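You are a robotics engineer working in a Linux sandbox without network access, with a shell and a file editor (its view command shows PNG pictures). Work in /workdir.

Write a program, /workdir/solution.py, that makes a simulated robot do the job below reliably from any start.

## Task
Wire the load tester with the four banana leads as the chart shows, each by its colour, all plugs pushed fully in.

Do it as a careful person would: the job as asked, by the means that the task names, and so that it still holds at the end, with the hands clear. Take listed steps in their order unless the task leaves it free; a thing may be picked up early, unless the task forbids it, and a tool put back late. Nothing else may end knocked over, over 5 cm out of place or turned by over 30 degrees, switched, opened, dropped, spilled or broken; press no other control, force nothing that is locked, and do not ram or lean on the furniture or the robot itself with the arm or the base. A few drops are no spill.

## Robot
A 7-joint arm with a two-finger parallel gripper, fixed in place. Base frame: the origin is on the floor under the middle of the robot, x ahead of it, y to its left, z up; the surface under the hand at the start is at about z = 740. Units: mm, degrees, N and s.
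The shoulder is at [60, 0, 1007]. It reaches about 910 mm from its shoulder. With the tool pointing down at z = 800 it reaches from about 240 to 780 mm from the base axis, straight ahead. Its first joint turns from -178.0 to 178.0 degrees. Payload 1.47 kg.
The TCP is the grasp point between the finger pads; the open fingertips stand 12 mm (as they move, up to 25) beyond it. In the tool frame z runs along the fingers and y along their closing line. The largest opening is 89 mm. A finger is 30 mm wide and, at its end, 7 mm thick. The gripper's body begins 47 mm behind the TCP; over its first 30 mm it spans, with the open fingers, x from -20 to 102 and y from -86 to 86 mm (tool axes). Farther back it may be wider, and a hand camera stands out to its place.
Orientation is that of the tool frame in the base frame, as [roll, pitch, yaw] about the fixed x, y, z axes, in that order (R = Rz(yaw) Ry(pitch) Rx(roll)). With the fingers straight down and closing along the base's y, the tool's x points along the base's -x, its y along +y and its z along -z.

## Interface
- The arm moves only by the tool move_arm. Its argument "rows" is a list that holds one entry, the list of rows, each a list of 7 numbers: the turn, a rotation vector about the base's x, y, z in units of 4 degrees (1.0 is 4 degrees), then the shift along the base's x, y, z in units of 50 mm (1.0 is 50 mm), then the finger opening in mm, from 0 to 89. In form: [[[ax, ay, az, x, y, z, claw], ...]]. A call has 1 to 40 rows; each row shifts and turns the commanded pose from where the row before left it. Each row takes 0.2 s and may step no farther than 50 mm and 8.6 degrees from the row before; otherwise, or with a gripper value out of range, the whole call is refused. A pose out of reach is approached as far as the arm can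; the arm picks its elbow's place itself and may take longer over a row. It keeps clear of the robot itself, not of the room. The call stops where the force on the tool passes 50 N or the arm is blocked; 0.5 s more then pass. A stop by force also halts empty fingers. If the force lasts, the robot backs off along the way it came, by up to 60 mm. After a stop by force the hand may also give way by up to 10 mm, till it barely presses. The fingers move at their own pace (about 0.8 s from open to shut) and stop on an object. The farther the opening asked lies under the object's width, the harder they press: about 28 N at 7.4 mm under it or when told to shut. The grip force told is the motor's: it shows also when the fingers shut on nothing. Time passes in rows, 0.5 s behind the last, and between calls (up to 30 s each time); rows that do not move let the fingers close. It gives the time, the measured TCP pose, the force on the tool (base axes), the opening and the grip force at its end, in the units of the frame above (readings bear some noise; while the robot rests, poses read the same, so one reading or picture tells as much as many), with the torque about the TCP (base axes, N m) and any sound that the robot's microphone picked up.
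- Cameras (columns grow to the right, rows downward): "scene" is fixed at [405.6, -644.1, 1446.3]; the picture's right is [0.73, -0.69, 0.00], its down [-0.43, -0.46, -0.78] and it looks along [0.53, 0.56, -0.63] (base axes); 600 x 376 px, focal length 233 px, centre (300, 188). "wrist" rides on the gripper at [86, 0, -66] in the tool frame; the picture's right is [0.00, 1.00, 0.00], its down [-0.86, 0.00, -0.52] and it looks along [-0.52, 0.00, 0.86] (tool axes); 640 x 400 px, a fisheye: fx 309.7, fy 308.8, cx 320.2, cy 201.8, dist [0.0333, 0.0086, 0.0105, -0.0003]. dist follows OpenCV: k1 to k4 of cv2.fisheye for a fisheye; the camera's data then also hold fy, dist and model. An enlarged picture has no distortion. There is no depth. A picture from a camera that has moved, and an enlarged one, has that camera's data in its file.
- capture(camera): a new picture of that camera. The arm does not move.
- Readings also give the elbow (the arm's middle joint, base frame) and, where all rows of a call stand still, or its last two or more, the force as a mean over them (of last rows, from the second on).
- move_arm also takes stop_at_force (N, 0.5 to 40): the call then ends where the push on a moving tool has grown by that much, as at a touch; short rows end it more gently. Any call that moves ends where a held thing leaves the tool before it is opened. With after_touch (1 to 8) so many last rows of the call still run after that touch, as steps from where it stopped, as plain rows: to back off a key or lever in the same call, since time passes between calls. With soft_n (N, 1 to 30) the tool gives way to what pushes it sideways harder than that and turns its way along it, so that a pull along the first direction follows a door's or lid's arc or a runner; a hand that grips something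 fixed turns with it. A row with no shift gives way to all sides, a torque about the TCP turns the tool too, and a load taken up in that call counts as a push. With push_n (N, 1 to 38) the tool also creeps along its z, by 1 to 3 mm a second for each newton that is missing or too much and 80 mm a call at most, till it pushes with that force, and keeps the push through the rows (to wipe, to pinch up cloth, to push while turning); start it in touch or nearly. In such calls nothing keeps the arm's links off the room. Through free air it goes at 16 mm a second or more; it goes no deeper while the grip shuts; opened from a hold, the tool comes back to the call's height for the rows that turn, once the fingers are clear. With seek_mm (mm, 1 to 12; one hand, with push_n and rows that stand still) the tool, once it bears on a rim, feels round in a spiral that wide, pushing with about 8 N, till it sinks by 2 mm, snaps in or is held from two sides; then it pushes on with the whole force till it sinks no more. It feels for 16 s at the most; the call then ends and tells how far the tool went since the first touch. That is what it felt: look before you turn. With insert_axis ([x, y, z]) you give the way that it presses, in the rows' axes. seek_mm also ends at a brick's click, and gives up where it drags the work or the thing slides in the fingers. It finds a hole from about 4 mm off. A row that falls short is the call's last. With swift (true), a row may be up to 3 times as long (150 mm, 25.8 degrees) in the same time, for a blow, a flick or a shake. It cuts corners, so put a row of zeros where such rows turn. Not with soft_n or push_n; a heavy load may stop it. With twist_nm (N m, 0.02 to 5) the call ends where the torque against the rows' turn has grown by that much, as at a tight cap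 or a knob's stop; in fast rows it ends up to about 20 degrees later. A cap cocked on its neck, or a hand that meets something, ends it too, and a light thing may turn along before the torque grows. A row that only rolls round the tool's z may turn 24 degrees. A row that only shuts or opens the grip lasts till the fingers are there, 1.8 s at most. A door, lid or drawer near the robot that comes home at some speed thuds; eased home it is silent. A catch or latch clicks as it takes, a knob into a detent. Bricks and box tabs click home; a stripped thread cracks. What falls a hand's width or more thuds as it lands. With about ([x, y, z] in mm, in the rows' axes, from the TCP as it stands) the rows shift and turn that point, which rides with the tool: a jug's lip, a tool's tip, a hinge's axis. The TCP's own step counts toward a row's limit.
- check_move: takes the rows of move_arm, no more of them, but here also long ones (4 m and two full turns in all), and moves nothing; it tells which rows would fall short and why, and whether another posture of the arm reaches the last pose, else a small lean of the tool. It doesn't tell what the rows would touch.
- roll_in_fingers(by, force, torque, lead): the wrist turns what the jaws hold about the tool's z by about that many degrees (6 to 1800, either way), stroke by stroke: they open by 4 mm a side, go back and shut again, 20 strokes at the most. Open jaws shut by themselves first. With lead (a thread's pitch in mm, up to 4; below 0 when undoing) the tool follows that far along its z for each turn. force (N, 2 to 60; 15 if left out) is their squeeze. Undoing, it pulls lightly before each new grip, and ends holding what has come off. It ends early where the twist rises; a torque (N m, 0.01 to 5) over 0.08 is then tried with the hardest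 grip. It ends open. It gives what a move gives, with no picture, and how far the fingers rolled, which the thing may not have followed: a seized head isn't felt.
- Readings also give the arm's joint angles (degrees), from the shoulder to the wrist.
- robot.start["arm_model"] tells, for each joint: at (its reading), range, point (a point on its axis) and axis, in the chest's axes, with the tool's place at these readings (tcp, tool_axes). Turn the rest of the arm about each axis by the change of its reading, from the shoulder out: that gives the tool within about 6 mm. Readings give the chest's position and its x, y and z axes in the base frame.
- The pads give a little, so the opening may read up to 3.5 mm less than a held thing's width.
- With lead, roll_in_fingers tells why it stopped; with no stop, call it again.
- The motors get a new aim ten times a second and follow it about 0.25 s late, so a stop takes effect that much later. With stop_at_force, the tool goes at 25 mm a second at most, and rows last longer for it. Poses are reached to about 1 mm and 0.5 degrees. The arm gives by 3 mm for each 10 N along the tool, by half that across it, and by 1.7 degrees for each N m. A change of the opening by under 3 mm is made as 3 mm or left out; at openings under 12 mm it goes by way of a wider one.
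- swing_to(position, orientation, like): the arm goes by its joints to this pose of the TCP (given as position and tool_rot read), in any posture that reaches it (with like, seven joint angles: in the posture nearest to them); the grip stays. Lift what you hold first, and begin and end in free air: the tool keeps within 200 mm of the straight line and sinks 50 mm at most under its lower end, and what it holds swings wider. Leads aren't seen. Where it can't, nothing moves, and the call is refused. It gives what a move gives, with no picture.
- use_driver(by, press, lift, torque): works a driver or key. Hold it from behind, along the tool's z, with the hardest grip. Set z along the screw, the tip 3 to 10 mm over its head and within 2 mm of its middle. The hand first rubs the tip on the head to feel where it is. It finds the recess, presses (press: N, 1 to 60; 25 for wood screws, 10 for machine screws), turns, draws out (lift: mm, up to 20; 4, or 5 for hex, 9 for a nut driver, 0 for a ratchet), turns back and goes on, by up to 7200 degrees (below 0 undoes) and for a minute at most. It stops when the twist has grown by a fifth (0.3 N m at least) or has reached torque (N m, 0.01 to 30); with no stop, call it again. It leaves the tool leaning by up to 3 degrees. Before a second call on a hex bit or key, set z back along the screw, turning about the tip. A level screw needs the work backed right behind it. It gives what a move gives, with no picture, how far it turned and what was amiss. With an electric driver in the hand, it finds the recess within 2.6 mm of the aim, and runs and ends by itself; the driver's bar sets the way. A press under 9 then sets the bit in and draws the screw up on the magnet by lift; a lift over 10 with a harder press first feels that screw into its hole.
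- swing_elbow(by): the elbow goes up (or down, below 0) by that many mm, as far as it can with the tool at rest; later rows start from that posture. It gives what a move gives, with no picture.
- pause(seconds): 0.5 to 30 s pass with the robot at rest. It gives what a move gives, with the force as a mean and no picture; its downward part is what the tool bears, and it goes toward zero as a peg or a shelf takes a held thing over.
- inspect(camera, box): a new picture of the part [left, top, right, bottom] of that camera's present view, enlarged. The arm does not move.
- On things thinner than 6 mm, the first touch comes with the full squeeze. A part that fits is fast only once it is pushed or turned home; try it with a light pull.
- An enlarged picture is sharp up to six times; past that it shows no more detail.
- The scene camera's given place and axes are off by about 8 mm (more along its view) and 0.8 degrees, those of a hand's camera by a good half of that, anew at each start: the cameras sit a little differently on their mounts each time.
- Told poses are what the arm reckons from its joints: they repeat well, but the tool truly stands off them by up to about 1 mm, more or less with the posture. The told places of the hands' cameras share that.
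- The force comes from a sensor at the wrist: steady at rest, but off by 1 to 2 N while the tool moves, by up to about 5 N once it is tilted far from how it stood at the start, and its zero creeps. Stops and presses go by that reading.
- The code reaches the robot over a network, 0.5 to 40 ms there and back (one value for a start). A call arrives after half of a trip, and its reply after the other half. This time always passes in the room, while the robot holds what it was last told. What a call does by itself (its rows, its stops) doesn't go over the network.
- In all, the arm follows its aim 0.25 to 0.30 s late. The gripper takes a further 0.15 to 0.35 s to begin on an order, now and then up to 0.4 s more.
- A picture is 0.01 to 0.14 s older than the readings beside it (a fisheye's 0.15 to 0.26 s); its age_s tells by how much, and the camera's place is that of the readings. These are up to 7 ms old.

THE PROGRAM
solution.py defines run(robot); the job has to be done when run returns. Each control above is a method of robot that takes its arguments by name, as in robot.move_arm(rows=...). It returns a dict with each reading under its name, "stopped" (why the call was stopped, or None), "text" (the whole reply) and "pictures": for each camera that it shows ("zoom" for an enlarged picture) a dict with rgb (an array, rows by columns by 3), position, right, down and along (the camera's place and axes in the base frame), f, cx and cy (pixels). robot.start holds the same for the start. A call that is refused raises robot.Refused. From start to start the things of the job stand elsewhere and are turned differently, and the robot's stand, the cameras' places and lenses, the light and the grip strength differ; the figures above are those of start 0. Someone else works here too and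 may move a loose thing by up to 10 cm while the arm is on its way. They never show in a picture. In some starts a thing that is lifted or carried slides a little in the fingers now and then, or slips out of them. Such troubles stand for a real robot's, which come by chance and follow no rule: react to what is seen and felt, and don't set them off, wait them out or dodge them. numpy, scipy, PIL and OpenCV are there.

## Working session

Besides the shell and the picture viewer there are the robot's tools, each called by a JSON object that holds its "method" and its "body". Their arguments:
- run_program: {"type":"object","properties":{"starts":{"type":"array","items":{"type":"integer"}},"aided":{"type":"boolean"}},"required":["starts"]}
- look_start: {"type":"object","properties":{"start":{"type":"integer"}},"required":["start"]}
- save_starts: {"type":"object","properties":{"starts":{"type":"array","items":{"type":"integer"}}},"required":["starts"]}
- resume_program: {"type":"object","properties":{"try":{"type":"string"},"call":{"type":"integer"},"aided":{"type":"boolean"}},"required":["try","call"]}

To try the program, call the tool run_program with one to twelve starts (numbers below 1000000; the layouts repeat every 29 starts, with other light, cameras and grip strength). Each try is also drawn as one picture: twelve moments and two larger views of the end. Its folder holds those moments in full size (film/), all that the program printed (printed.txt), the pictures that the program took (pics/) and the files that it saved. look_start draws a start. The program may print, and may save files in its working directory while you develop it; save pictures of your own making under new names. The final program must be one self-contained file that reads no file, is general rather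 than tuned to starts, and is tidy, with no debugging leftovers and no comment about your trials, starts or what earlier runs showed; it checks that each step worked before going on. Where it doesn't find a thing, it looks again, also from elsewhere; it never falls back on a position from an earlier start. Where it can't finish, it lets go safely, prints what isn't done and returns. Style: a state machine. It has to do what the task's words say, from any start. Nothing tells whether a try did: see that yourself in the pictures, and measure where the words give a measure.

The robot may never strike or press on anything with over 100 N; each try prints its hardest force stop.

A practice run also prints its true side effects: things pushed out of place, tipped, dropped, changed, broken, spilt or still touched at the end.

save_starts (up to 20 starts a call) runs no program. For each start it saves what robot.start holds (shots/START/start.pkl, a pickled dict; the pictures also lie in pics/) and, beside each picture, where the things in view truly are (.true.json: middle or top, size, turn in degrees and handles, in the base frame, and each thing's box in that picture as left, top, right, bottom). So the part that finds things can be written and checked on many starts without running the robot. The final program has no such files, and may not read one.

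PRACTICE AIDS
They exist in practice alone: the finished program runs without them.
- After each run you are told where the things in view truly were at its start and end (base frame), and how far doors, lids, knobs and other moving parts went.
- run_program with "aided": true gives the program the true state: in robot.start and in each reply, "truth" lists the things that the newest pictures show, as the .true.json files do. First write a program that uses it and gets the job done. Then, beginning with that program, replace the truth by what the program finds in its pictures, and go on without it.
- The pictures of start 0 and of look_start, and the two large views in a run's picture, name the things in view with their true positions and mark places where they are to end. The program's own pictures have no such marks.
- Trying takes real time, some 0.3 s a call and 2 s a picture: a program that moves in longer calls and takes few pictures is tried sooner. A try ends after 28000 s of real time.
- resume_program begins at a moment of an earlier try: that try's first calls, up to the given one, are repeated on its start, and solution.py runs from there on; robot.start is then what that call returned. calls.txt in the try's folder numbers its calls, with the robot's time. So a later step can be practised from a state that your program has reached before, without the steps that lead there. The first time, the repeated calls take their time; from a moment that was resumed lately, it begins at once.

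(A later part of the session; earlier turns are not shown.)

{"method": "run_program", "body": {"starts": [1,11,12,13,14,15,18,39]}}

```text
start 1: the program ran to its end; ended at 621 s after 419 calls; force stops 0; side effects: none; picture: runs/021_start1/film.png
truly, at the start (base frame, mm): blue banana lead middle [392.0, 200.0, 743.0]; blue banana plug middle [415.0, 323.0, 746.0], turned 158.0 degrees; blue banana plug middle [463.0, 303.0, 746.0], turned 158.0 degrees; red banana lead middle [479.0, 96.0, 743.0]; red banana plug middle [515.0, 216.0, 746.0], turned 151.0 degrees; red banana plug middle [561.0, 192.0, 746.0], turned 151.0 degrees; black banana lead middle [568.0, 39.0, 743.0]; black banana plug middle [621.0, 152.0, 746.0], turned 143.0 degrees; black banana plug middle [662.0, 121.0, 746.0], turned 143.0 degrees; yellow banana lead middle [664.0, -35.0, 743.0]; yellow banana plug middle [725.0, 74.0, 746.0], turned 139.0 degrees; yellow banana plug middle [764.0, 39.0, 746.0], turned 139.0 degrees; brass thumb nut middle [186.0, 363.0, 752.0], turned 135.0 degrees; orange terminal plug middle [240.0, 445.0, 759.0], turned 135.0 degrees; brass thumb nut middle [144.0, 405.0, 752.0], turned 135.0 degrees; blue capacitor middle [281.0, 486.0, 772.0], turned 135.0 degrees
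truly, at the end (base frame, mm): blue banana lead middle [606.0, 85.0, 769.0]; blue banana plug middle [674.0, 180.0, 780.0], turned 135.0 degrees; blue banana plug middle [713.0, 141.0, 780.0], turned -45.0 degrees; red banana lead middle [442.0, 242.0, 760.0]; red banana plug middle [512.0, 343.0, 780.0], turned 135.0 degrees; red banana plug middle [550.0, 304.0, 780.0], turned 135.0 degrees; black banana lead middle [475.0, 229.0, 764.0]; black banana plug middle [469.0, 385.0, 780.0], turned 135.0 degrees; black banana plug middle [632.0, 222.0, 780.0], turned 135.0 degrees; yellow banana lead middle [609.0, 107.0, 771.0]; yellow banana plug middle [755.0, 99.0, 780.0], turned 135.0 degrees; yellow banana plug middle [593.0, 261.0, 780.0], turned 135.0 degrees; wiring chart middle [754.0, 376.0, 873.0], turned -44.0 degrees
All eight plugs are fully in.

start 11: the program ran to its end; ended at 637 s after 429 calls; force stops 0; side effects: none; picture: runs/021_start11/film.png
truly, at the start (base frame, mm): blue banana lead middle [257.0, 274.0, 743.0]; blue banana plug middle [270.0, 399.0, 746.0], turned 162.0 degrees; blue banana plug middle [319.0, 382.0, 746.0], turned 162.0 degrees; red banana lead middle [378.0, 247.0, 743.0]; red banana plug middle [436.0, 357.0, 746.0], turned 141.0 degrees; red banana plug middle [476.0, 325.0, 746.0], turned 141.0 degrees; black banana lead middle [394.0, 169.0, 743.0]; black banana plug middle [478.0, 261.0, 746.0], turned 125.0 degrees; black banana plug middle [508.0, 219.0, 746.0], turned 125.0 degrees; yellow banana lead middle [538.0, 38.0, 743.0]; yellow banana plug middle [583.0, 154.0, 746.0], turned 147.0 degrees; yellow banana plug middle [627.0, 126.0, 746.0], turned 147.0 degrees; orange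 terminal plug middle [134.0, 552.0, 759.0], turned 135.0 degrees; brass thumb nut middle [80.0, 469.0, 752.0], turned 135.0 degrees; blue capacitor middle [175.0, 593.0, 772.0], turned 135.0 degrees; brass thumb nut middle [37.0, 511.0, 752.0], turned 135.0 degrees
truly, at the end (base frame, mm): blue banana lead middle [517.0, 175.0, 770.0]; blue banana plug middle [568.0, 286.0, 780.0], turned 135.0 degrees; blue banana plug middle [607.0, 247.0, 780.0], turned -45.0 degrees; red banana lead middle [335.0, 349.0, 760.0]; red banana plug middle [405.0, 449.0, 780.0], turned 135.0 degrees; red banana plug middle [444.0, 410.0, 780.0], turned 135.0 degrees; black banana lead middle [369.0, 335.0, 764.0]; black banana plug middle [363.0, 491.0, 780.0], turned 135.0 degrees; black banana plug middle [526.0, 328.0, 780.0], turned 135.0 degrees; yellow banana lead middle [492.0, 212.0, 762.0]; yellow banana plug middle [487.0, 367.0, 780.0], turned 135.0 degrees; yellow banana plug middle [649.0, 205.0, 780.0], turned 135.0 degrees; wiring chart middle [645.0, 486.0, 873.0], turned -45.0 degrees
All eight plugs are fully in.

start 12: the program ran to its end; ended at 683 s after 442 calls; force stops 0; side effects: none; picture: runs/021_start12/film.png
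truly, at the start (base frame, mm): blue banana lead middle [234.0, 352.0, 743.0]; blue banana plug middle [328.0, 434.0, 746.0], turned 119.0 degrees; blue banana plug middle [353.0, 389.0, 746.0], turned 119.0 degrees; red banana lead middle [339.0, 218.0, 744.0]; red banana plug middle [434.0, 305.0, 746.0], turned 122.0 degrees; red banana plug middle [448.0, 264.0, 746.0], turned 126.0 degrees; black banana lead middle [386.0, 167.0, 744.0]; black banana plug middle [492.0, 229.0, 746.0], turned 109.0 degrees; black banana plug middle [513.0, 181.0, 746.0], turned 109.0 degrees; yellow banana lead middle [511.0, 41.0, 743.0]; yellow banana plug middle [557.0, 157.0, 746.0], turned 146.0 degrees; yellow banana plug middle [600.0, 128.0, 746.0], turned 146.0 degrees
truly, at the end (base frame, mm): blue banana lead middle [546.0, 144.0, 772.0]; blue banana plug middle [604.0, 250.0, 780.0], turned 135.0 degrees; blue banana plug middle [642.0, 212.0, 780.0], turned -45.0 degrees; red banana lead middle [363.0, 355.0, 763.0]; red banana plug middle [441.0, 413.0, 780.0], turned 135.0 degrees; red banana plug middle [480.0, 374.0, 780.0], turned 135.0 degrees; black banana lead middle [398.0, 307.0, 764.0]; black banana plug middle [399.0, 456.0, 780.0], turned 135.0 degrees; black banana plug middle [561.0, 293.0, 780.0], turned 134.0 degrees; yellow banana lead middle [528.0, 176.0, 762.0]; yellow banana plug middle [522.0, 332.0, 780.0], turned 135.0 degrees; yellow banana plug middle [685.0, 169.0, 780.0], turned 135.0 degrees; wiring chart middle [680.0, 451.0, 873.0], turned -45.0 degrees
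All eight plugs are fully in.

start 13: the program ran to its end; ended at 1729 s after 1133 calls; force stops 0; side effects: none; picture: runs/021_start13/film.png
truly, at the start (base frame, mm): blue banana lead middle [264.0, 344.0, 745.0]; blue banana plug middle [295.0, 466.0, 746.0], turned 153.0 degrees; blue banana plug middle [342.0, 442.0, 746.0], turned 152.0 degrees; red banana lead middle [325.0, 287.0, 744.0]; red banana plug middle [420.0, 359.0, 746.0], turned 116.0 degrees; red banana plug middle [451.0, 321.0, 746.0], turned 112.0 degrees; black banana lead middle [428.0, 156.0, 743.0]; black banana plug middle [499.0, 258.0, 746.0], turned 133.0 degrees; black banana plug middle [534.0, 220.0, 746.0], turned 133.0 degrees; yellow banana lead middle [561.0, 66.0, 743.0]; yellow banana plug middle [625.0, 174.0, 746.0], turned 137.0 degrees; yellow banana plug middle [663.0, 139.0, 746.0], turned 137.0 degrees; brass thumb nut middle [80.0, 469.0, 752.0], turned 135.0 degrees; orange terminal plug middle [134.0, 552.0, 759.0], turned 135.0 degrees; blue capacitor middle [175.0, 593.0, 772.0], turned 135.0 degrees; capacitor block middle [175.0, 593.0, 747.0], turned -45.0 degrees
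truly, at the end (base frame, mm): blue banana lead middle [502.0, 190.0, 767.0]; blue banana plug middle [568.0, 286.0, 780.0], turned 135.0 degrees; blue banana plug middle [607.0, 247.0, 780.0], turned -45.0 degrees; red banana lead middle [446.0, 245.0, 762.0]; red banana plug middle [352.0, 88.0, 746.0], turned -42.0 degrees; red banana plug middle [444.0, 410.0, 780.0], turned 135.0 degrees; black banana lead middle [474.0, 60.0, 743.0]; black banana plug middle [483.0, 180.0, 746.0], turned 168.0 degrees; black banana plug middle [496.0, 182.0, 746.0], turned 171.0 degrees; yellow banana lead middle [563.0, 69.0, 743.0]; yellow banana plug middle [627.0, 179.0, 746.0], turned 136.0 degrees; yellow banana plug middle [663.0, 141.0, 746.0], turned 142.0 degrees; wiring chart middle [653.0, 476.0, 873.0], turned -45.0 degrees
Not done: the black plug for socket 1 from the left is not plugged in.
Not done: the red plug for socket 2 from the left is not plugged in.
Not done: the yellow plug for socket 4 from the left is not plugged in.
Not done: the black plug for socket 5 from the left is not plugged in.
Not done: the yellow plug for socket 8 from the left is not plugged in.

start 14: the program ran to its end; ended at 662 s after 447 calls; force stops 0; side effects: none; picture: runs/021_start14/film.png
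truly, at the start (base frame, mm): blue banana lead middle [337.0, 283.0, 743.0]; blue banana plug middle [418.0, 378.0, 746.0], turned 127.0 degrees; blue banana plug middle [450.0, 336.0, 746.0], turned 127.0 degrees; red banana lead middle [403.0, 145.0, 743.0]; red banana plug middle [467.0, 253.0, 746.0], turned 138.0 degrees; red banana plug middle [505.0, 218.0, 746.0], turned 138.0 degrees; black banana lead middle [509.0, 79.0, 743.0]; black banana plug middle [575.0, 184.0, 746.0], turned 136.0 degrees; black banana plug middle [613.0, 148.0, 746.0], turned 136.0 degrees; yellow banana lead middle [567.0, -14.0, 743.0]; yellow banana plug middle [625.0, 97.0, 746.0], turned 140.0 degrees; blue capacitor middle [246.0, 522.0, 772.0], turned 135.0 degrees; orange terminal plug middle [205.0, 481.0, 759.0], turned 135.0 degrees; brass thumb nut middle [151.0, 398.0, 752.0], turned 135.0 degrees; blue capacitor middle [289.0, 564.0, 772.0], turned 135.0 degrees; capacitor block middle [246.0, 522.0, 747.0], turned -45.0 degrees
truly, at the end (base frame, mm): blue banana lead middle [578.0, 111.0, 771.0]; blue banana plug middle [639.0, 215.0, 780.0], turned 135.0 degrees; blue banana plug middle [678.0, 176.0, 780.0], turned -45.0 degrees; red banana lead middle [407.0, 277.0, 760.0]; red banana plug middle [476.0, 378.0, 780.0], turned 135.0 degrees; red banana plug middle [515.0, 339.0, 780.0], turned 135.0 degrees; black banana lead middle [439.0, 264.0, 764.0]; black banana plug middle [434.0, 420.0, 780.0], turned 135.0 degrees; black banana plug middle [596.0, 258.0, 780.0], turned 135.0 degrees; yellow banana lead middle [563.0, 141.0, 762.0]; yellow banana plug middle [558.0, 297.0, 780.0], turned 135.0 degrees; yellow banana plug middle [720.0, 134.0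, 780.0], turned 135.0 degrees; wiring chart middle [715.0, 416.0, 873.0], turned -45.0 degrees
All eight plugs are fully in.

start 15: the program ran to its end; ended at 592 s after 403 calls; force stops 0; side effects: none; picture: runs/021_start15/film.png
truly, at the start (base frame, mm): blue banana lead middle [294.0, 389.0, 743.0]; blue banana plug middle [379.0, 480.0, 746.0], turned 125.0 degrees; blue banana plug middle [409.0, 437.0, 746.0], turned 125.0 degrees; red banana lead middle [342.0, 323.0, 743.0]; red banana plug middle [452.0, 384.0, 746.0], turned 107.0 degrees; red banana plug middle [467.0, 334.0, 746.0], turned 107.0 degrees; black banana lead middle [506.0, 140.0, 743.0]; black banana plug middle [532.0, 262.0, 746.0], turned 156.0 degrees; black banana plug middle [580.0, 241.0, 746.0], turned 156.0 degrees; yellow banana lead middle [607.0, 92.0, 743.0]; yellow banana plug middle [689.0, 187.0, 746.0], turned 127.0 degrees; yellow banana plug middle [720.0, 145.0, 746.0], turned 127.0 degrees
truly, at the end (base frame, mm): blue banana lead middle [571.0, 188.0, 774.0]; blue banana plug middle [639.0, 286.0, 780.0], turned 135.0 degrees; blue banana plug middle [678.0, 247.0, 780.0], turned -45.0 degrees; red banana lead middle [407.0, 348.0, 760.0]; red banana plug middle [476.0, 449.0, 780.0], turned 135.0 degrees; red banana plug middle [515.0, 410.0, 780.0], turned 135.0 degrees; black banana lead middle [439.0, 335.0, 764.0]; black banana plug middle [434.0, 491.0, 780.0], turned 135.0 degrees; black banana plug middle [596.0, 328.0, 780.0], turned 135.0 degrees; yellow banana lead middle [563.0, 212.0, 762.0]; yellow banana plug middle [558.0, 367.0, 780.0], turned 135.0 degrees; yellow banana plug middle [720.0, 205.0,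 780.0], turned 135.0 degrees; wiring chart middle [712.0, 487.0, 873.0], turned -44.0 degrees
All eight plugs are fully in.

start 18: the program ran to its end; ended at 674 s after 452 calls; force stops 0; side effects: none; picture: runs/021_start18/film.png
truly, at the start (base frame, mm): blue banana lead middle [359.0, 400.0, 743.0]; blue banana plug middle [373.0, 523.0, 746.0], turned 161.0 degrees; blue banana plug middle [424.0, 508.0, 746.0], turned 157.0 degrees; red banana lead middle [389.0, 378.0, 745.0]; red banana plug middle [468.0, 480.0, 746.0], turned 133.0 degrees; red banana plug middle [495.0, 436.0, 746.0], turned 133.0 degrees; black banana lead middle [418.0, 268.0, 743.0]; black banana plug middle [516.0, 344.0, 746.0], turned 116.0 degrees; black banana plug middle [539.0, 298.0, 746.0], turned 116.0 degrees; yellow banana lead middle [603.0, 143.0, 743.0]; yellow banana plug middle [659.0, 255.0, 746.0], turned 141.0 degrees; yellow banana plug middle [700.0, 222.0, 746.0], turned 141.0 degrees
truly, at the end (base frame, mm): blue banana lead middle [577.0, 254.0, 771.0]; blue banana plug middle [639.0, 357.0, 780.0], turned 135.0 degrees; blue banana plug middle [678.0, 318.0, 780.0], turned -45.0 degrees; red banana lead middle [413.0, 419.0, 763.0]; red banana plug middle [476.0, 519.0, 780.0], turned -46.0 degrees; red banana plug middle [515.0, 480.0, 780.0], turned -45.0 degrees; black banana lead middle [439.0, 405.0, 765.0]; black banana plug middle [434.0, 562.0, 780.0], turned 135.0 degrees; black banana plug middle [596.0, 399.0, 780.0], turned 135.0 degrees; yellow banana lead middle [563.0, 282.0, 762.0]; yellow banana plug middle [558.0, 438.0, 780.0], turned 135.0 degrees; yellow banana plug middle [720.0, 275.0,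 780.0], turned 135.0 degrees; wiring chart middle [706.0, 561.0, 873.0], turned -46.0 degrees
All eight plugs are fully in.

start 39: the program ran to its end; ended at 723 s after 487 calls; force stops 0; side effects: none; picture: runs/021_start39/film.png
truly, at the start (base frame, mm): blue banana lead middle [299.0, 340.0, 743.0]; blue banana plug middle [396.0, 419.0, 746.0], turned 117.0 degrees; blue banana plug middle [419.0, 372.0, 746.0], turned 117.0 degrees; red banana lead middle [355.0, 272.0, 743.0]; red banana plug middle [467.0, 327.0, 746.0], turned 104.0 degrees; red banana plug middle [480.0, 277.0, 746.0], turned 104.0 degrees; black banana lead middle [486.0, 145.0, 745.0]; black banana plug middle [539.0, 239.0, 746.0], turned 134.0 degrees; black banana plug middle [565.0, 252.0, 746.0], turned 147.0 degrees; yellow banana lead middle [505.0, 117.0, 743.0]; yellow banana plug middle [613.0, 188.0, 746.0], turned 108.0 degrees; yellow banana plug middle [625.0, 130.0, 746.0], turned 115.0 degrees; blue capacitor middle [246.0, 593.0, 772.0], turned 135.0 degrees; orange terminal plug middle [205.0, 552.0, 759.0], turned 135.0 degrees; brass thumb nut middle [151.0, 469.0, 752.0], turned 135.0 degrees; blue capacitor middle [289.0, 635.0, 772.0], turned 135.0 degrees
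truly, at the end (base frame, mm): blue banana lead middle [579.0, 181.0, 771.0]; blue banana plug middle [639.0, 286.0, 780.0], turned 135.0 degrees; blue banana plug middle [678.0, 247.0, 780.0], turned -45.0 degrees; red banana lead middle [407.0, 348.0, 760.0]; red banana plug middle [476.0, 449.0, 780.0], turned 135.0 degrees; red banana plug middle [515.0, 410.0, 780.0], turned 135.0 degrees; black banana lead middle [439.0, 335.0, 764.0]; black banana plug middle [434.0, 491.0, 780.0], turned 135.0 degrees; black banana plug middle [596.0, 328.0, 780.0], turned 135.0 degrees; yellow banana lead middle [563.0, 212.0, 762.0]; yellow banana plug middle [558.0, 367.0, 780.0], turned 135.0 degrees; yellow banana plug middle [720.0, 205.0, 780.0], turned 135.0 degrees; wiring chart middle [700.0, 504.0, 873.0], turned -45.0 degrees
All eight plugs are fully in.
```

```bash
cd /workdir; cp solution.py solution_021.py; python3 sm.py runs/021_start13 | cut -c1-200 | head -24; python3 sm.py runs/021_start{1,11,12,14,15,18,39} | grep -E "^---|FAILED|TOW|HOOK|TAUT|STOP|PRESS|RESYNC|sw\(|@|REV" | cut -c1-170
```

```text
--- 021_start13
bla(-78,-58)-1° s-0.4 SET DOWN -95 -10 0 aside 
bla(-80,-110)-1° s-0.2 SET DOWN -95 -45 0 aside 
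blu(-74,233)18° s-0.4 h[-0.8 1.5 1]0.9 f1.5 snap >5 home 17.1 27 
blu(-56,172)29° s-0.4 h[-1.3 1.1 0]0.91 f1.0 snap >6 home 17.1 22 
red(-80,39)50° TOW@-105.0(-142,-46) s1.8 TOW width 3.2 [-170. -74.] FAILED red 3.2 
red(-113,16)62° TOW@-125.0(-168,-96) s-0.4 TOW width 2.9 [-183. -128.] FAILED red 2.9 
red(-151,2)86° TOW@-115.0(-169,-112) s0.9 TOW width 3.2 [-175. -146.] FAILED red 3.2 
bla(-93,-25)31° sw(0,0) s10.9 FAILED black 20.0 
bla(-92,-26)29° TOW@-135.0(-214,-82) s-0.5 TOW width 2.4 [-240. -97.] FAILED black 2.4 
bla(-93,-31)28° sw(1,23) s9.6 FAILED black 20.0 
red(-158,-24)62° TOW@-115.0(-166,-135) s-0.9 TOW width 3.2 [-168. -170.] FAILED red 3.2 
red(-152,-42)107° TOW@-65.0(-135,-105) s-0.2 TOW width 3.2 [-140. -139.] FAILED red 3.2 
bla(-103,-62)23° TOW@-135.0(-234,-86) s-0.3 TOW width 2.4 [-240. -92.] FAILED black 2.4 
bla(-108,-66)16° sw(7,19) s10.9 FAILED black 20.0 
bla(-107,-67)16° TOW@-145.0(-250,-88) s-0.4 TOW width 2.4 [-250. -93.] FAILED black 2.4 
red(-183,-58)105° TOW@-75.0(-165,-131) s-0.3 TOW width 2.9 [-165. -165.] FAILED red 2.9 
bla(-113,-68)40° sw(0,0) s10.9 FAILED black 20.0 
red(-179,-86)112° TOW@-65.0(-156,-147) s-0.4 TOW width 3.2 [-156. -180.] FAILED red 3.2 
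bla(-114,-71)47° TOW@-145.0(-236,-138) s-0.2 TOW width 1.9 [-240. -155.] FAILED black 1.9 
red(-171,-100)130° TOW@-55.0(-135,-142) s-0.2 TOW width 2.9 [-135. -168.] FAILED red 2.9 
bla(-118,-80)38° sw(-15,19) s10.4 FAILED black 20.0 FAILED red 20.0 
bla(-117,-81)37° TOW@-125.0(-205,-167) s-0.3 TOW width 2.4 [-230. -191.] FAILED black 2.4 FAILED red 20.3 
bla(-118,-80)37° TOW@-145.0(-243,-151) s-0.4 TOW width 1.9 [-243. -169.] FAILED black 1.9 
--- 021_start1
bla(-61,-44)-49° o27 s0.0 h[-0.5 1.0 0]0.84 f1.0 snap >4 home 17.2 21 RESYNC 
--- 021_start11
yel(-89,-247)-67° o34 s-0.6 h[0.2 1.7 1]0.91 f1.4 snap >7 home 16.8 20 RESYNC 
--- 021_start12
blu(-74,237)-16° o32 s-0.8 h[0.8 0.5 2]0.88 f1.6 snap >5 home 17.4 20 RESYNC 
bla(-126,-42)-67° o40 s-1.3 h[0.8 0.3 1]0.85 f2.4 snap >4 home 16.9 20 RESYNC 
--- 021_start14
--- 021_start15
--- 021_start18
bla(-126,-61)-66° REV s-0.2 SET DOWN -125 -55 168 
bla(-106,-50)-62° REV s-0.3 SET DOWN -125 -40 168 
yel(-71,-226)-30° s-0.3 h[-3.1 3.0 6]0.7 h[2.1 0.7 -5]0.91 h[-0.5 -0.2 -1]0.93 f0.7 snap >7 home 17.1 22 PRESS width 8.1 >1 short 18.5 34 
--- 021_start39
bla(-114,-50)-1° sw(0,0) s8.7 FAILED black 20.1 
bla(-114,-50)-1° sw(12,20) s8.9 FAILED black 20.1 
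bla(-114,-49)-0° @-28.0 s0.1 SET DOWN -140 -25 0 
```

```bash
cd /workdir && ls && wc -l src/*.py && cat src/a_base.py
```

```text
b.sh
build.py
callno.py
dev.py
e1.py
e2.py
e3.py
e4.py
ed.py
geo.py
lay.py
lib0.py
lib1.py
lint.py
mont.py
ov.py
pics
runs
seq.py
shots
sm.py
solution.py
solution_017.py
solution_020.py
solution_021.py
src
src_v1
src_v2
start0
t1.py
t10.py
t11.py
t12.py
t13.py
t14.py
t15.py
t2.py
t3.py
t4.py
t5.py
t6.py
t7.py
t8.py
t9.py
testers.json
tile.py
v
  235 src/a_base.py
  154 src/b_tester.py
  170 src/c_plugs.py
   73 src/d_held.py
   87 src/e_plan.py
  607 src/f_job.py
    5 src/trace.py
   30 src/x_gather.py
   21 src/x_shape.py
 1382 total
"""Wire the load tester with the four banana leads as its chart shows.

Lengths are in mm, angles in degrees, forces in N. The tester's frame has its origin on the floor under the
middle of the front panel; u points into the panel, v along it to the left, z up.
"""
import itertools
from collections import Counter
from dataclasses import dataclass

import cv2
import numpy as np
from scipy import ndimage
from scipy.optimize import least_squares, minimize
from scipy.spatial.transform import Rotation

UP = np.array([0.0, 0.0, 1.0])
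COLOURS = ("red", "yellow", "blue", "black")

# The tester: four modules in a row with two sockets each.
TABLE_Z = 740.0
SOCKET_HEIGHT = 40.0
TESTER_HEIGHT = 92.0
MODULE_V = (172.5, 57.5, -57.5, -172.5)
SOCKET_V = (202.5, 142.5, 87.5, 27.5, -27.5, -87.5, -142.5, -202.5)
RED_SOCKETS = (1, 2, 5, 7)
MAT_HALF_WIDTH = 275.0   # without its rim

# A plug, along its axis from its middle.
PLUG_RADIUS = 6.0
PIN_TIP, BODY_FRONT, BODY_REAR, BOOT_END = 28.5, 11.0, -20.0, -28.0
PIN_LENGTH = PIN_TIP - BODY_FRONT
LANE = 36.0              # the room that a lying plug needs to either side

# The hand.
FINGER_REACH = 25.4      # from the TCP to the tips of the nearly shut fingers
FINGER_HALF_WIDTH = 15.0
KNUCKLE = 17.0           # a finger's thickness at the height of the sockets
READY_OPENING = 20.0
GRASP_SPOTS = {-11.5: 0, -15.0: 5, -18.5: 10, -24.0: 36, -28.0: 40, -34.0: 55}   # along a plug: how awkward


# ---------------------------------------------------------------- geometry

def turn(axis, degrees):
    return Rotation.from_euler(axis, degrees, degrees=True).as_matrix()


def turn_by(vector):
    return Rotation.from_rotvec(np.radians(vector)).as_matrix()


def turn_between(start, goal):
    """The rotation vector that takes one orientation to another."""
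    return np.degrees(Rotation.from_matrix(goal @ start.T).as_rotvec())


def hand_axes(heading, lean=0.0):
    """Fingers down and leaning forward, with the hand's camera behind them."""
    return turn("z", heading) @ turn("y", -lean) @ np.diag([-1.0, 1.0, -1.0])


def wrap(degrees):
    return (degrees + 180.0) % 360.0 - 180.0


def ramp(value, low, high):
    return np.clip((value - low) / (high - low), 0.0, 1.0)


def direction(degrees):
    return np.array([np.cos(np.radians(degrees)), np.sin(np.radians(degrees))])


class Tester:
    """Where the tester stands; converts between its frame and the base frame."""

    def __init__(self, x, y, heading, table=TABLE_Z):
        self.origin = np.array([x, y, 0.0])
        self.heading = heading
        self.table = table
        self.axes = turn("z", heading)

    def world(self, u, v, z):
        return self.origin + np.stack(np.broadcast_arrays(u, v, z), -1) @ self.axes.T

    def local(self, point):
        return (point - self.origin) @ self.axes

    def socket(self, index):
        return self.world(0.0, SOCKET_V[index], self.table + SOCKET_HEIGHT)


class View:
    """A picture with its camera. `mount` corrects the told camera: a turn and a shift in its own axes."""

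    def __init__(self, picture, mount=np.zeros(6), on_hand=True):
        self.picture = picture
        self.on_hand = on_hand
        self.rgb = picture["rgb"]
        told = np.array([picture["right"], picture["down"], picture["along"]], float).T
        self.axes = told @ turn_by(mount[:3])
        self.place = np.array(picture["position"], float) + told @ mount[3:]
        self.focal = np.array([picture["f"], picture.get("fy", picture["f"])])
        self.centre = np.array([picture["cx"], picture["cy"]])
        self.fisheye = picture.get("model") == "fisheye"

    def pixels(self, points):
        seen = (points - self.place) @ self.axes
        flat, depth = seen[..., :2], seen[..., 2:]
        if self.fisheye:
            radius = np.maximum(np.linalg.norm(flat, axis=-1, keepdims=True), 1e-9)
            angle = np.arctan2(radius, depth)
            bent = angle * np.polyval([*self.picture["dist"][::-1], 1.0], angle ** 2)
            return flat / radius * bent * self.focal + self.centre
        return flat / np.maximum(depth, 1e-6) * self.focal + self.centre

    def shows(self, points):
        """Whether points are inside the picture and clear of the nearly shut fingers."""
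        seen = (points - self.place) @ self.axes
        size = np.array(self.rgb.shape[1::-1])
        pixels = self.pixels(points)
        inside = (seen[..., 2] > 20) & ((pixels > 0) & (pixels < size - 1)).all(-1)
        if self.on_hand:
            below = seen[..., 1] - 0.11 * seen[..., 2]
            inside &= (below < 0) | (np.abs(seen[..., 0]) > 0.2 * seen[..., 2] + 0.7 * below)
        return inside

    def sample(self, points, image=None):
        """The picture's colours (or those of an image made from it) at a grid of points in the room."""
        image = self.rgb.astype(np.float32) if image is None else image
        return cv2.remap(image, self.pixels(points).astype(np.float32), None, cv2.INTER_LINEAR)


# ---------------------------------------------------------------- the arm

class Kinematics:
    """The arm's own model, used to choose a posture in which the wrist can turn freely at the tester."""

    def __init__(self, start):
        model = start["arm_model"]
        chest = np.array(start["chest position"])
        self.zero = np.array(model["at"])
        self.axis = np.array(model["axis"]) / np.linalg.norm(model["axis"], axis=1)[:, None]
        self.point = np.array(model["point"]) + chest
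        self.tcp = np.array(model["tcp"]) + chest
        self.tool = np.array(model["tool_axes"]).T
        self.limits = np.array(model["range"]) + [5.0, -5.0]

    def forward(self, joints):
        axes, shift = np.eye(3), np.zeros(3)
        for step, point in zip(turn_by(self.axis * (joints - self.zero)[:, None]), self.point):
            shift = shift + axes @ (point - step @ point)
            axes = axes @ step
        return axes @ self.tcp + shift, axes @ self.tool

    def posture(self, position, axes):
        """Joint angles for a pose, with the elbow up and the last joint on its positive side, and their miss."""
        def miss(joints):
            place, turned = self.forward(joints)
            return np.r_[place - position, 5 * turn_between(axes, turned),
                         0.01 * joints[2], 0.002 * (joints[6] - 90)]
        guess = [np.degrees(np.arctan2(position[1], position[0] - self.point[1, 0])), 25, 0, 100, 0, 50, 130]
        low, high = self.limits.T.copy()
        low[3] = 15.0
        fit = least_squares(miss, np.clip(guess, low + 1, high - 1), bounds=(low, high), max_nfev=60)
        return fit.x, np.linalg.norm(fit.fun[:6])


class Arm:
    """Moves to absolute poses by keeping track of the commanded one."""

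    def __init__(self, robot):
        self.robot = robot
        self.opening = min(89.0, robot.start["grip_width"])
        self.mount = np.zeros(6)
        self.take(robot.start)
        self.aim, self.aim_axes = self.position, self.axes

    def take(self, reply):
        self.position = np.array(reply["position"], float)
        self.axes = turn("xyz", reply["tool_rot"])
        self.force = np.array(reply.get("mean force", reply["force"]), float)
        self.width = reply["grip_width"]
        self.joints = np.array(reply["joint angles"], float)
        self.stopped = reply.get("stopped")
        self.snapped = any(line.startswith("heard") and ("snap" in line or "click" in line)
                           for line in reply.get("text", "").splitlines())

    def move(self, position=None, axes=None, opening=None, step=30.0, rest=0, **options):
        """A straight move followed by `rest` still rows. Returns whether it ran to its end."""
        position = self.aim if position is None else position
        axes = self.aim_axes if axes is None else axes
        self.opening = self.opening if opening is None else opening
        shift, swing = position - self.aim, turn_between(self.aim_axes, axes)
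        count = int(np.ceil(np.clip(max(np.linalg.norm(shift) / step, np.linalg.norm(swing) / 7), 1, 40 - rest)))
        row = [*map(float, swing / count / 4), *map(float, shift / count / 50), float(self.opening)]
        self.take(self.robot.move_arm(rows=[[row] * count + [[0.0] * 6 + row[6:]] * rest], **options))
        if np.linalg.norm(self.position - position) > 12 and not (self.stopped or "push_n" in options):
            self.stopped = "fell short"
        if self.stopped or "push_n" in options:
            self.aim, self.aim_axes = self.position, self.axes
        else:
            self.aim, self.aim_axes = position, axes
        trace("   move", position.round(1), "err", (self.position - position).round(1), turn_between(axes, self.axes).round(1), "F", self.force, "w", self.width, "J", self.joints[[2, 5, 6]], (self.stopped or "")[:70], "SNAP" * self.snapped)
        return not self.stopped

    def on_aim(self):
        """Whether the arm stands where it was told to."""
        return (np.linalg.norm(self.aim - self.position) < 4
                and np.linalg.norm(turn_between(self.axes, self.aim_axes)) < 2.5)

    def creep(self, position, axes, force, step=5.0):
        """A slow move that ends at a touch. Returns whether it got there; one stop alone may be noise."""
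        return any(self.move(position, axes, step=step, stop_at_force=force) for _ in range(2)) and self.on_aim()

    def settle(self, position, axes):
        """Moves to a pose and trims the command until the arm reads that pose."""
        self.move(position, axes, step=15, rest=1)
        for _ in range(3):
            if self.stopped or not 0.45 < np.linalg.norm(position - self.position) < 4:
                break
            self.move(self.aim + 0.8 * (position - self.position),
                      turn_by(0.8 * turn_between(self.axes, axes)) @ self.aim_axes, rest=1)

    def swing(self, position, axes, joints):
        orientation = Rotation.from_matrix(axes).as_euler("xyz", degrees=True)
        self.take(self.robot.swing_to(position=position.tolist(), orientation=orientation.tolist(),
                                      like=joints.tolist()))
        self.aim, self.aim_axes = (self.position, self.axes) if self.stopped else (position, axes)

    def look(self, box=None):
        """A picture of the hand's camera, or an enlarged part of it."""
        if box is None:
            return View(self.robot.capture(camera="wrist")["pictures"]["wrist"], self.mount)
        return View(self.robot.inspect(camera="wrist", box=box)["pictures"]["zoom"], self.mount)
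```

```bash
cd /workdir && cat src/e_plan.py
```

```text
# ---------------------------------------------------------------- planning

@dataclass
class Grip:
    """How the fingers take a lead on the table: where along it, at which place and hand angle, how wide open,
    and whether the wrong way round."""
    along: float
    place: np.ndarray
    angle: float
    opening: float
    reverse: bool


def seated_outlines(sockets):
    """Points (u, v) around the plugs in these sockets."""
    corners = ((-5, PLUG_RADIUS), (-18, PLUG_RADIUS), (BODY_REAR - BODY_FRONT, PLUG_RADIUS), (BOOT_END - BODY_FRONT, 3))
    return np.array([(u, SOCKET_V[socket] + side * half) for socket in sockets
                     for u, half in corners for side in (-1, 1)]).reshape(-1, 2)


def make_way(lanes, sockets):
    """Where the loose plugs have to lie, so that a lead in these sockets buries none of them. `lanes` gives each
    plug's v by (colour, number); they keep their order, and a lead goes to one side as a whole."""
    edges = [SOCKET_V[socket] for socket in sockets]
    moved = dict(lanes)
    for side in (-1, 1):
        limit = max(side * edge for edge in edges) + LANE
        for key in sorted(lanes, key=lambda key: side * lanes[key]):
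            middle = np.mean([v for other, v in lanes.items() if other[0] == key[0]])
            if (middle > np.mean(edges)) == (side > 0) and side * lanes[key] < limit - 8:
                moved[key] = side * limit
                limit += LANE
    return moved


def next_lead(loose, wiring, filled, failures):
    """The colour to do next, in the order that needs the least moving aside, and the lanes for the other plugs.
    A begun lead is finished first, as its seated end springs the loose one toward the panel."""
    options = []
    for order in itertools.permutations(sorted({plug.colour for plug in loose})):
        lanes = {(plug.colour, i): plug.place[1] for i, plug in enumerate(loose)}
        cost, stages = 60.0 * failures[order[0]], []
        for place, colour in enumerate(order):
            sockets = [socket for socket, wanted in enumerate(wiring) if wanted == colour]
            others = {key: v for key, v in lanes.items() if key[0] != colour}
            cost += sum(5 * max(0.0, abs(v - SOCKET_V[socket]) - 340)
                        for key, v in lanes.items() if key[0] == colour for socket in sockets)
            lanes = make_way(others, sockets)
            cost += sum(abs(lanes[key] - v) for key, v in others.items())
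            cost += 400.0 * place * any(wiring[socket] == colour for socket in filled)
            stages.append({i: v for (_, i), v in lanes.items()})
        options.append((cost, order[0], stages[0]))
    return min(options, key=lambda option: option[0])[1:]


def first_move(plugs, sockets):
    """Which of a lead's loose plugs goes to which of its empty sockets first. Its cable should not come to lie
    over the other plug, cross it closely, or drag it far."""
    def harm(move):
        plug, socket = move
        cost = 0.001 * abs(SOCKET_V[socket] - plug.place[1])
        for other in plugs:
            if other is not plug:
                side = np.sign(plug.place[1] - other.place[1])
                span = side * (SOCKET_V[socket] - other.place[1])
                cost += np.interp(span, [-330, -200, -120, -25, 25, 48, 200, 330], [2, 0.5, 2, 3, 3, 0, 0, 1.5])
                cost += 0.4 * any(side * (rest - socket) < 0 for rest in sockets)
        return cost

    return min(itertools.product(plugs, sockets), key=harm)


def landing_offset(obstacles, place, angle, room, variant):
    """Where beside a buried plug the shut fingers can come down, to sweep the cables off it from there."""
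    options = []
    for along, across in itertools.product(np.arange(-48, 49, 12), np.arange(-36, 37, 4)):
        offset = along * direction(angle) + across * direction(angle + 90)
        if room(place + offset):
            hits = count_within(obstacles, place + offset, angle, FINGER_HALF_WIDTH + 3, 10)
            options.append((30 * np.log1p(hits) + np.hypot(along, across) - 0.2 * along, tuple(offset)))
    distinct = []
    for _, offset in sorted(options):
        if all(np.linalg.norm(np.subtract(offset, other)) > 20 for other in distinct):
            distinct.append(offset)
    return np.array(distinct[variant % min(3, len(distinct))] if distinct else (0.0, 0.0))
```

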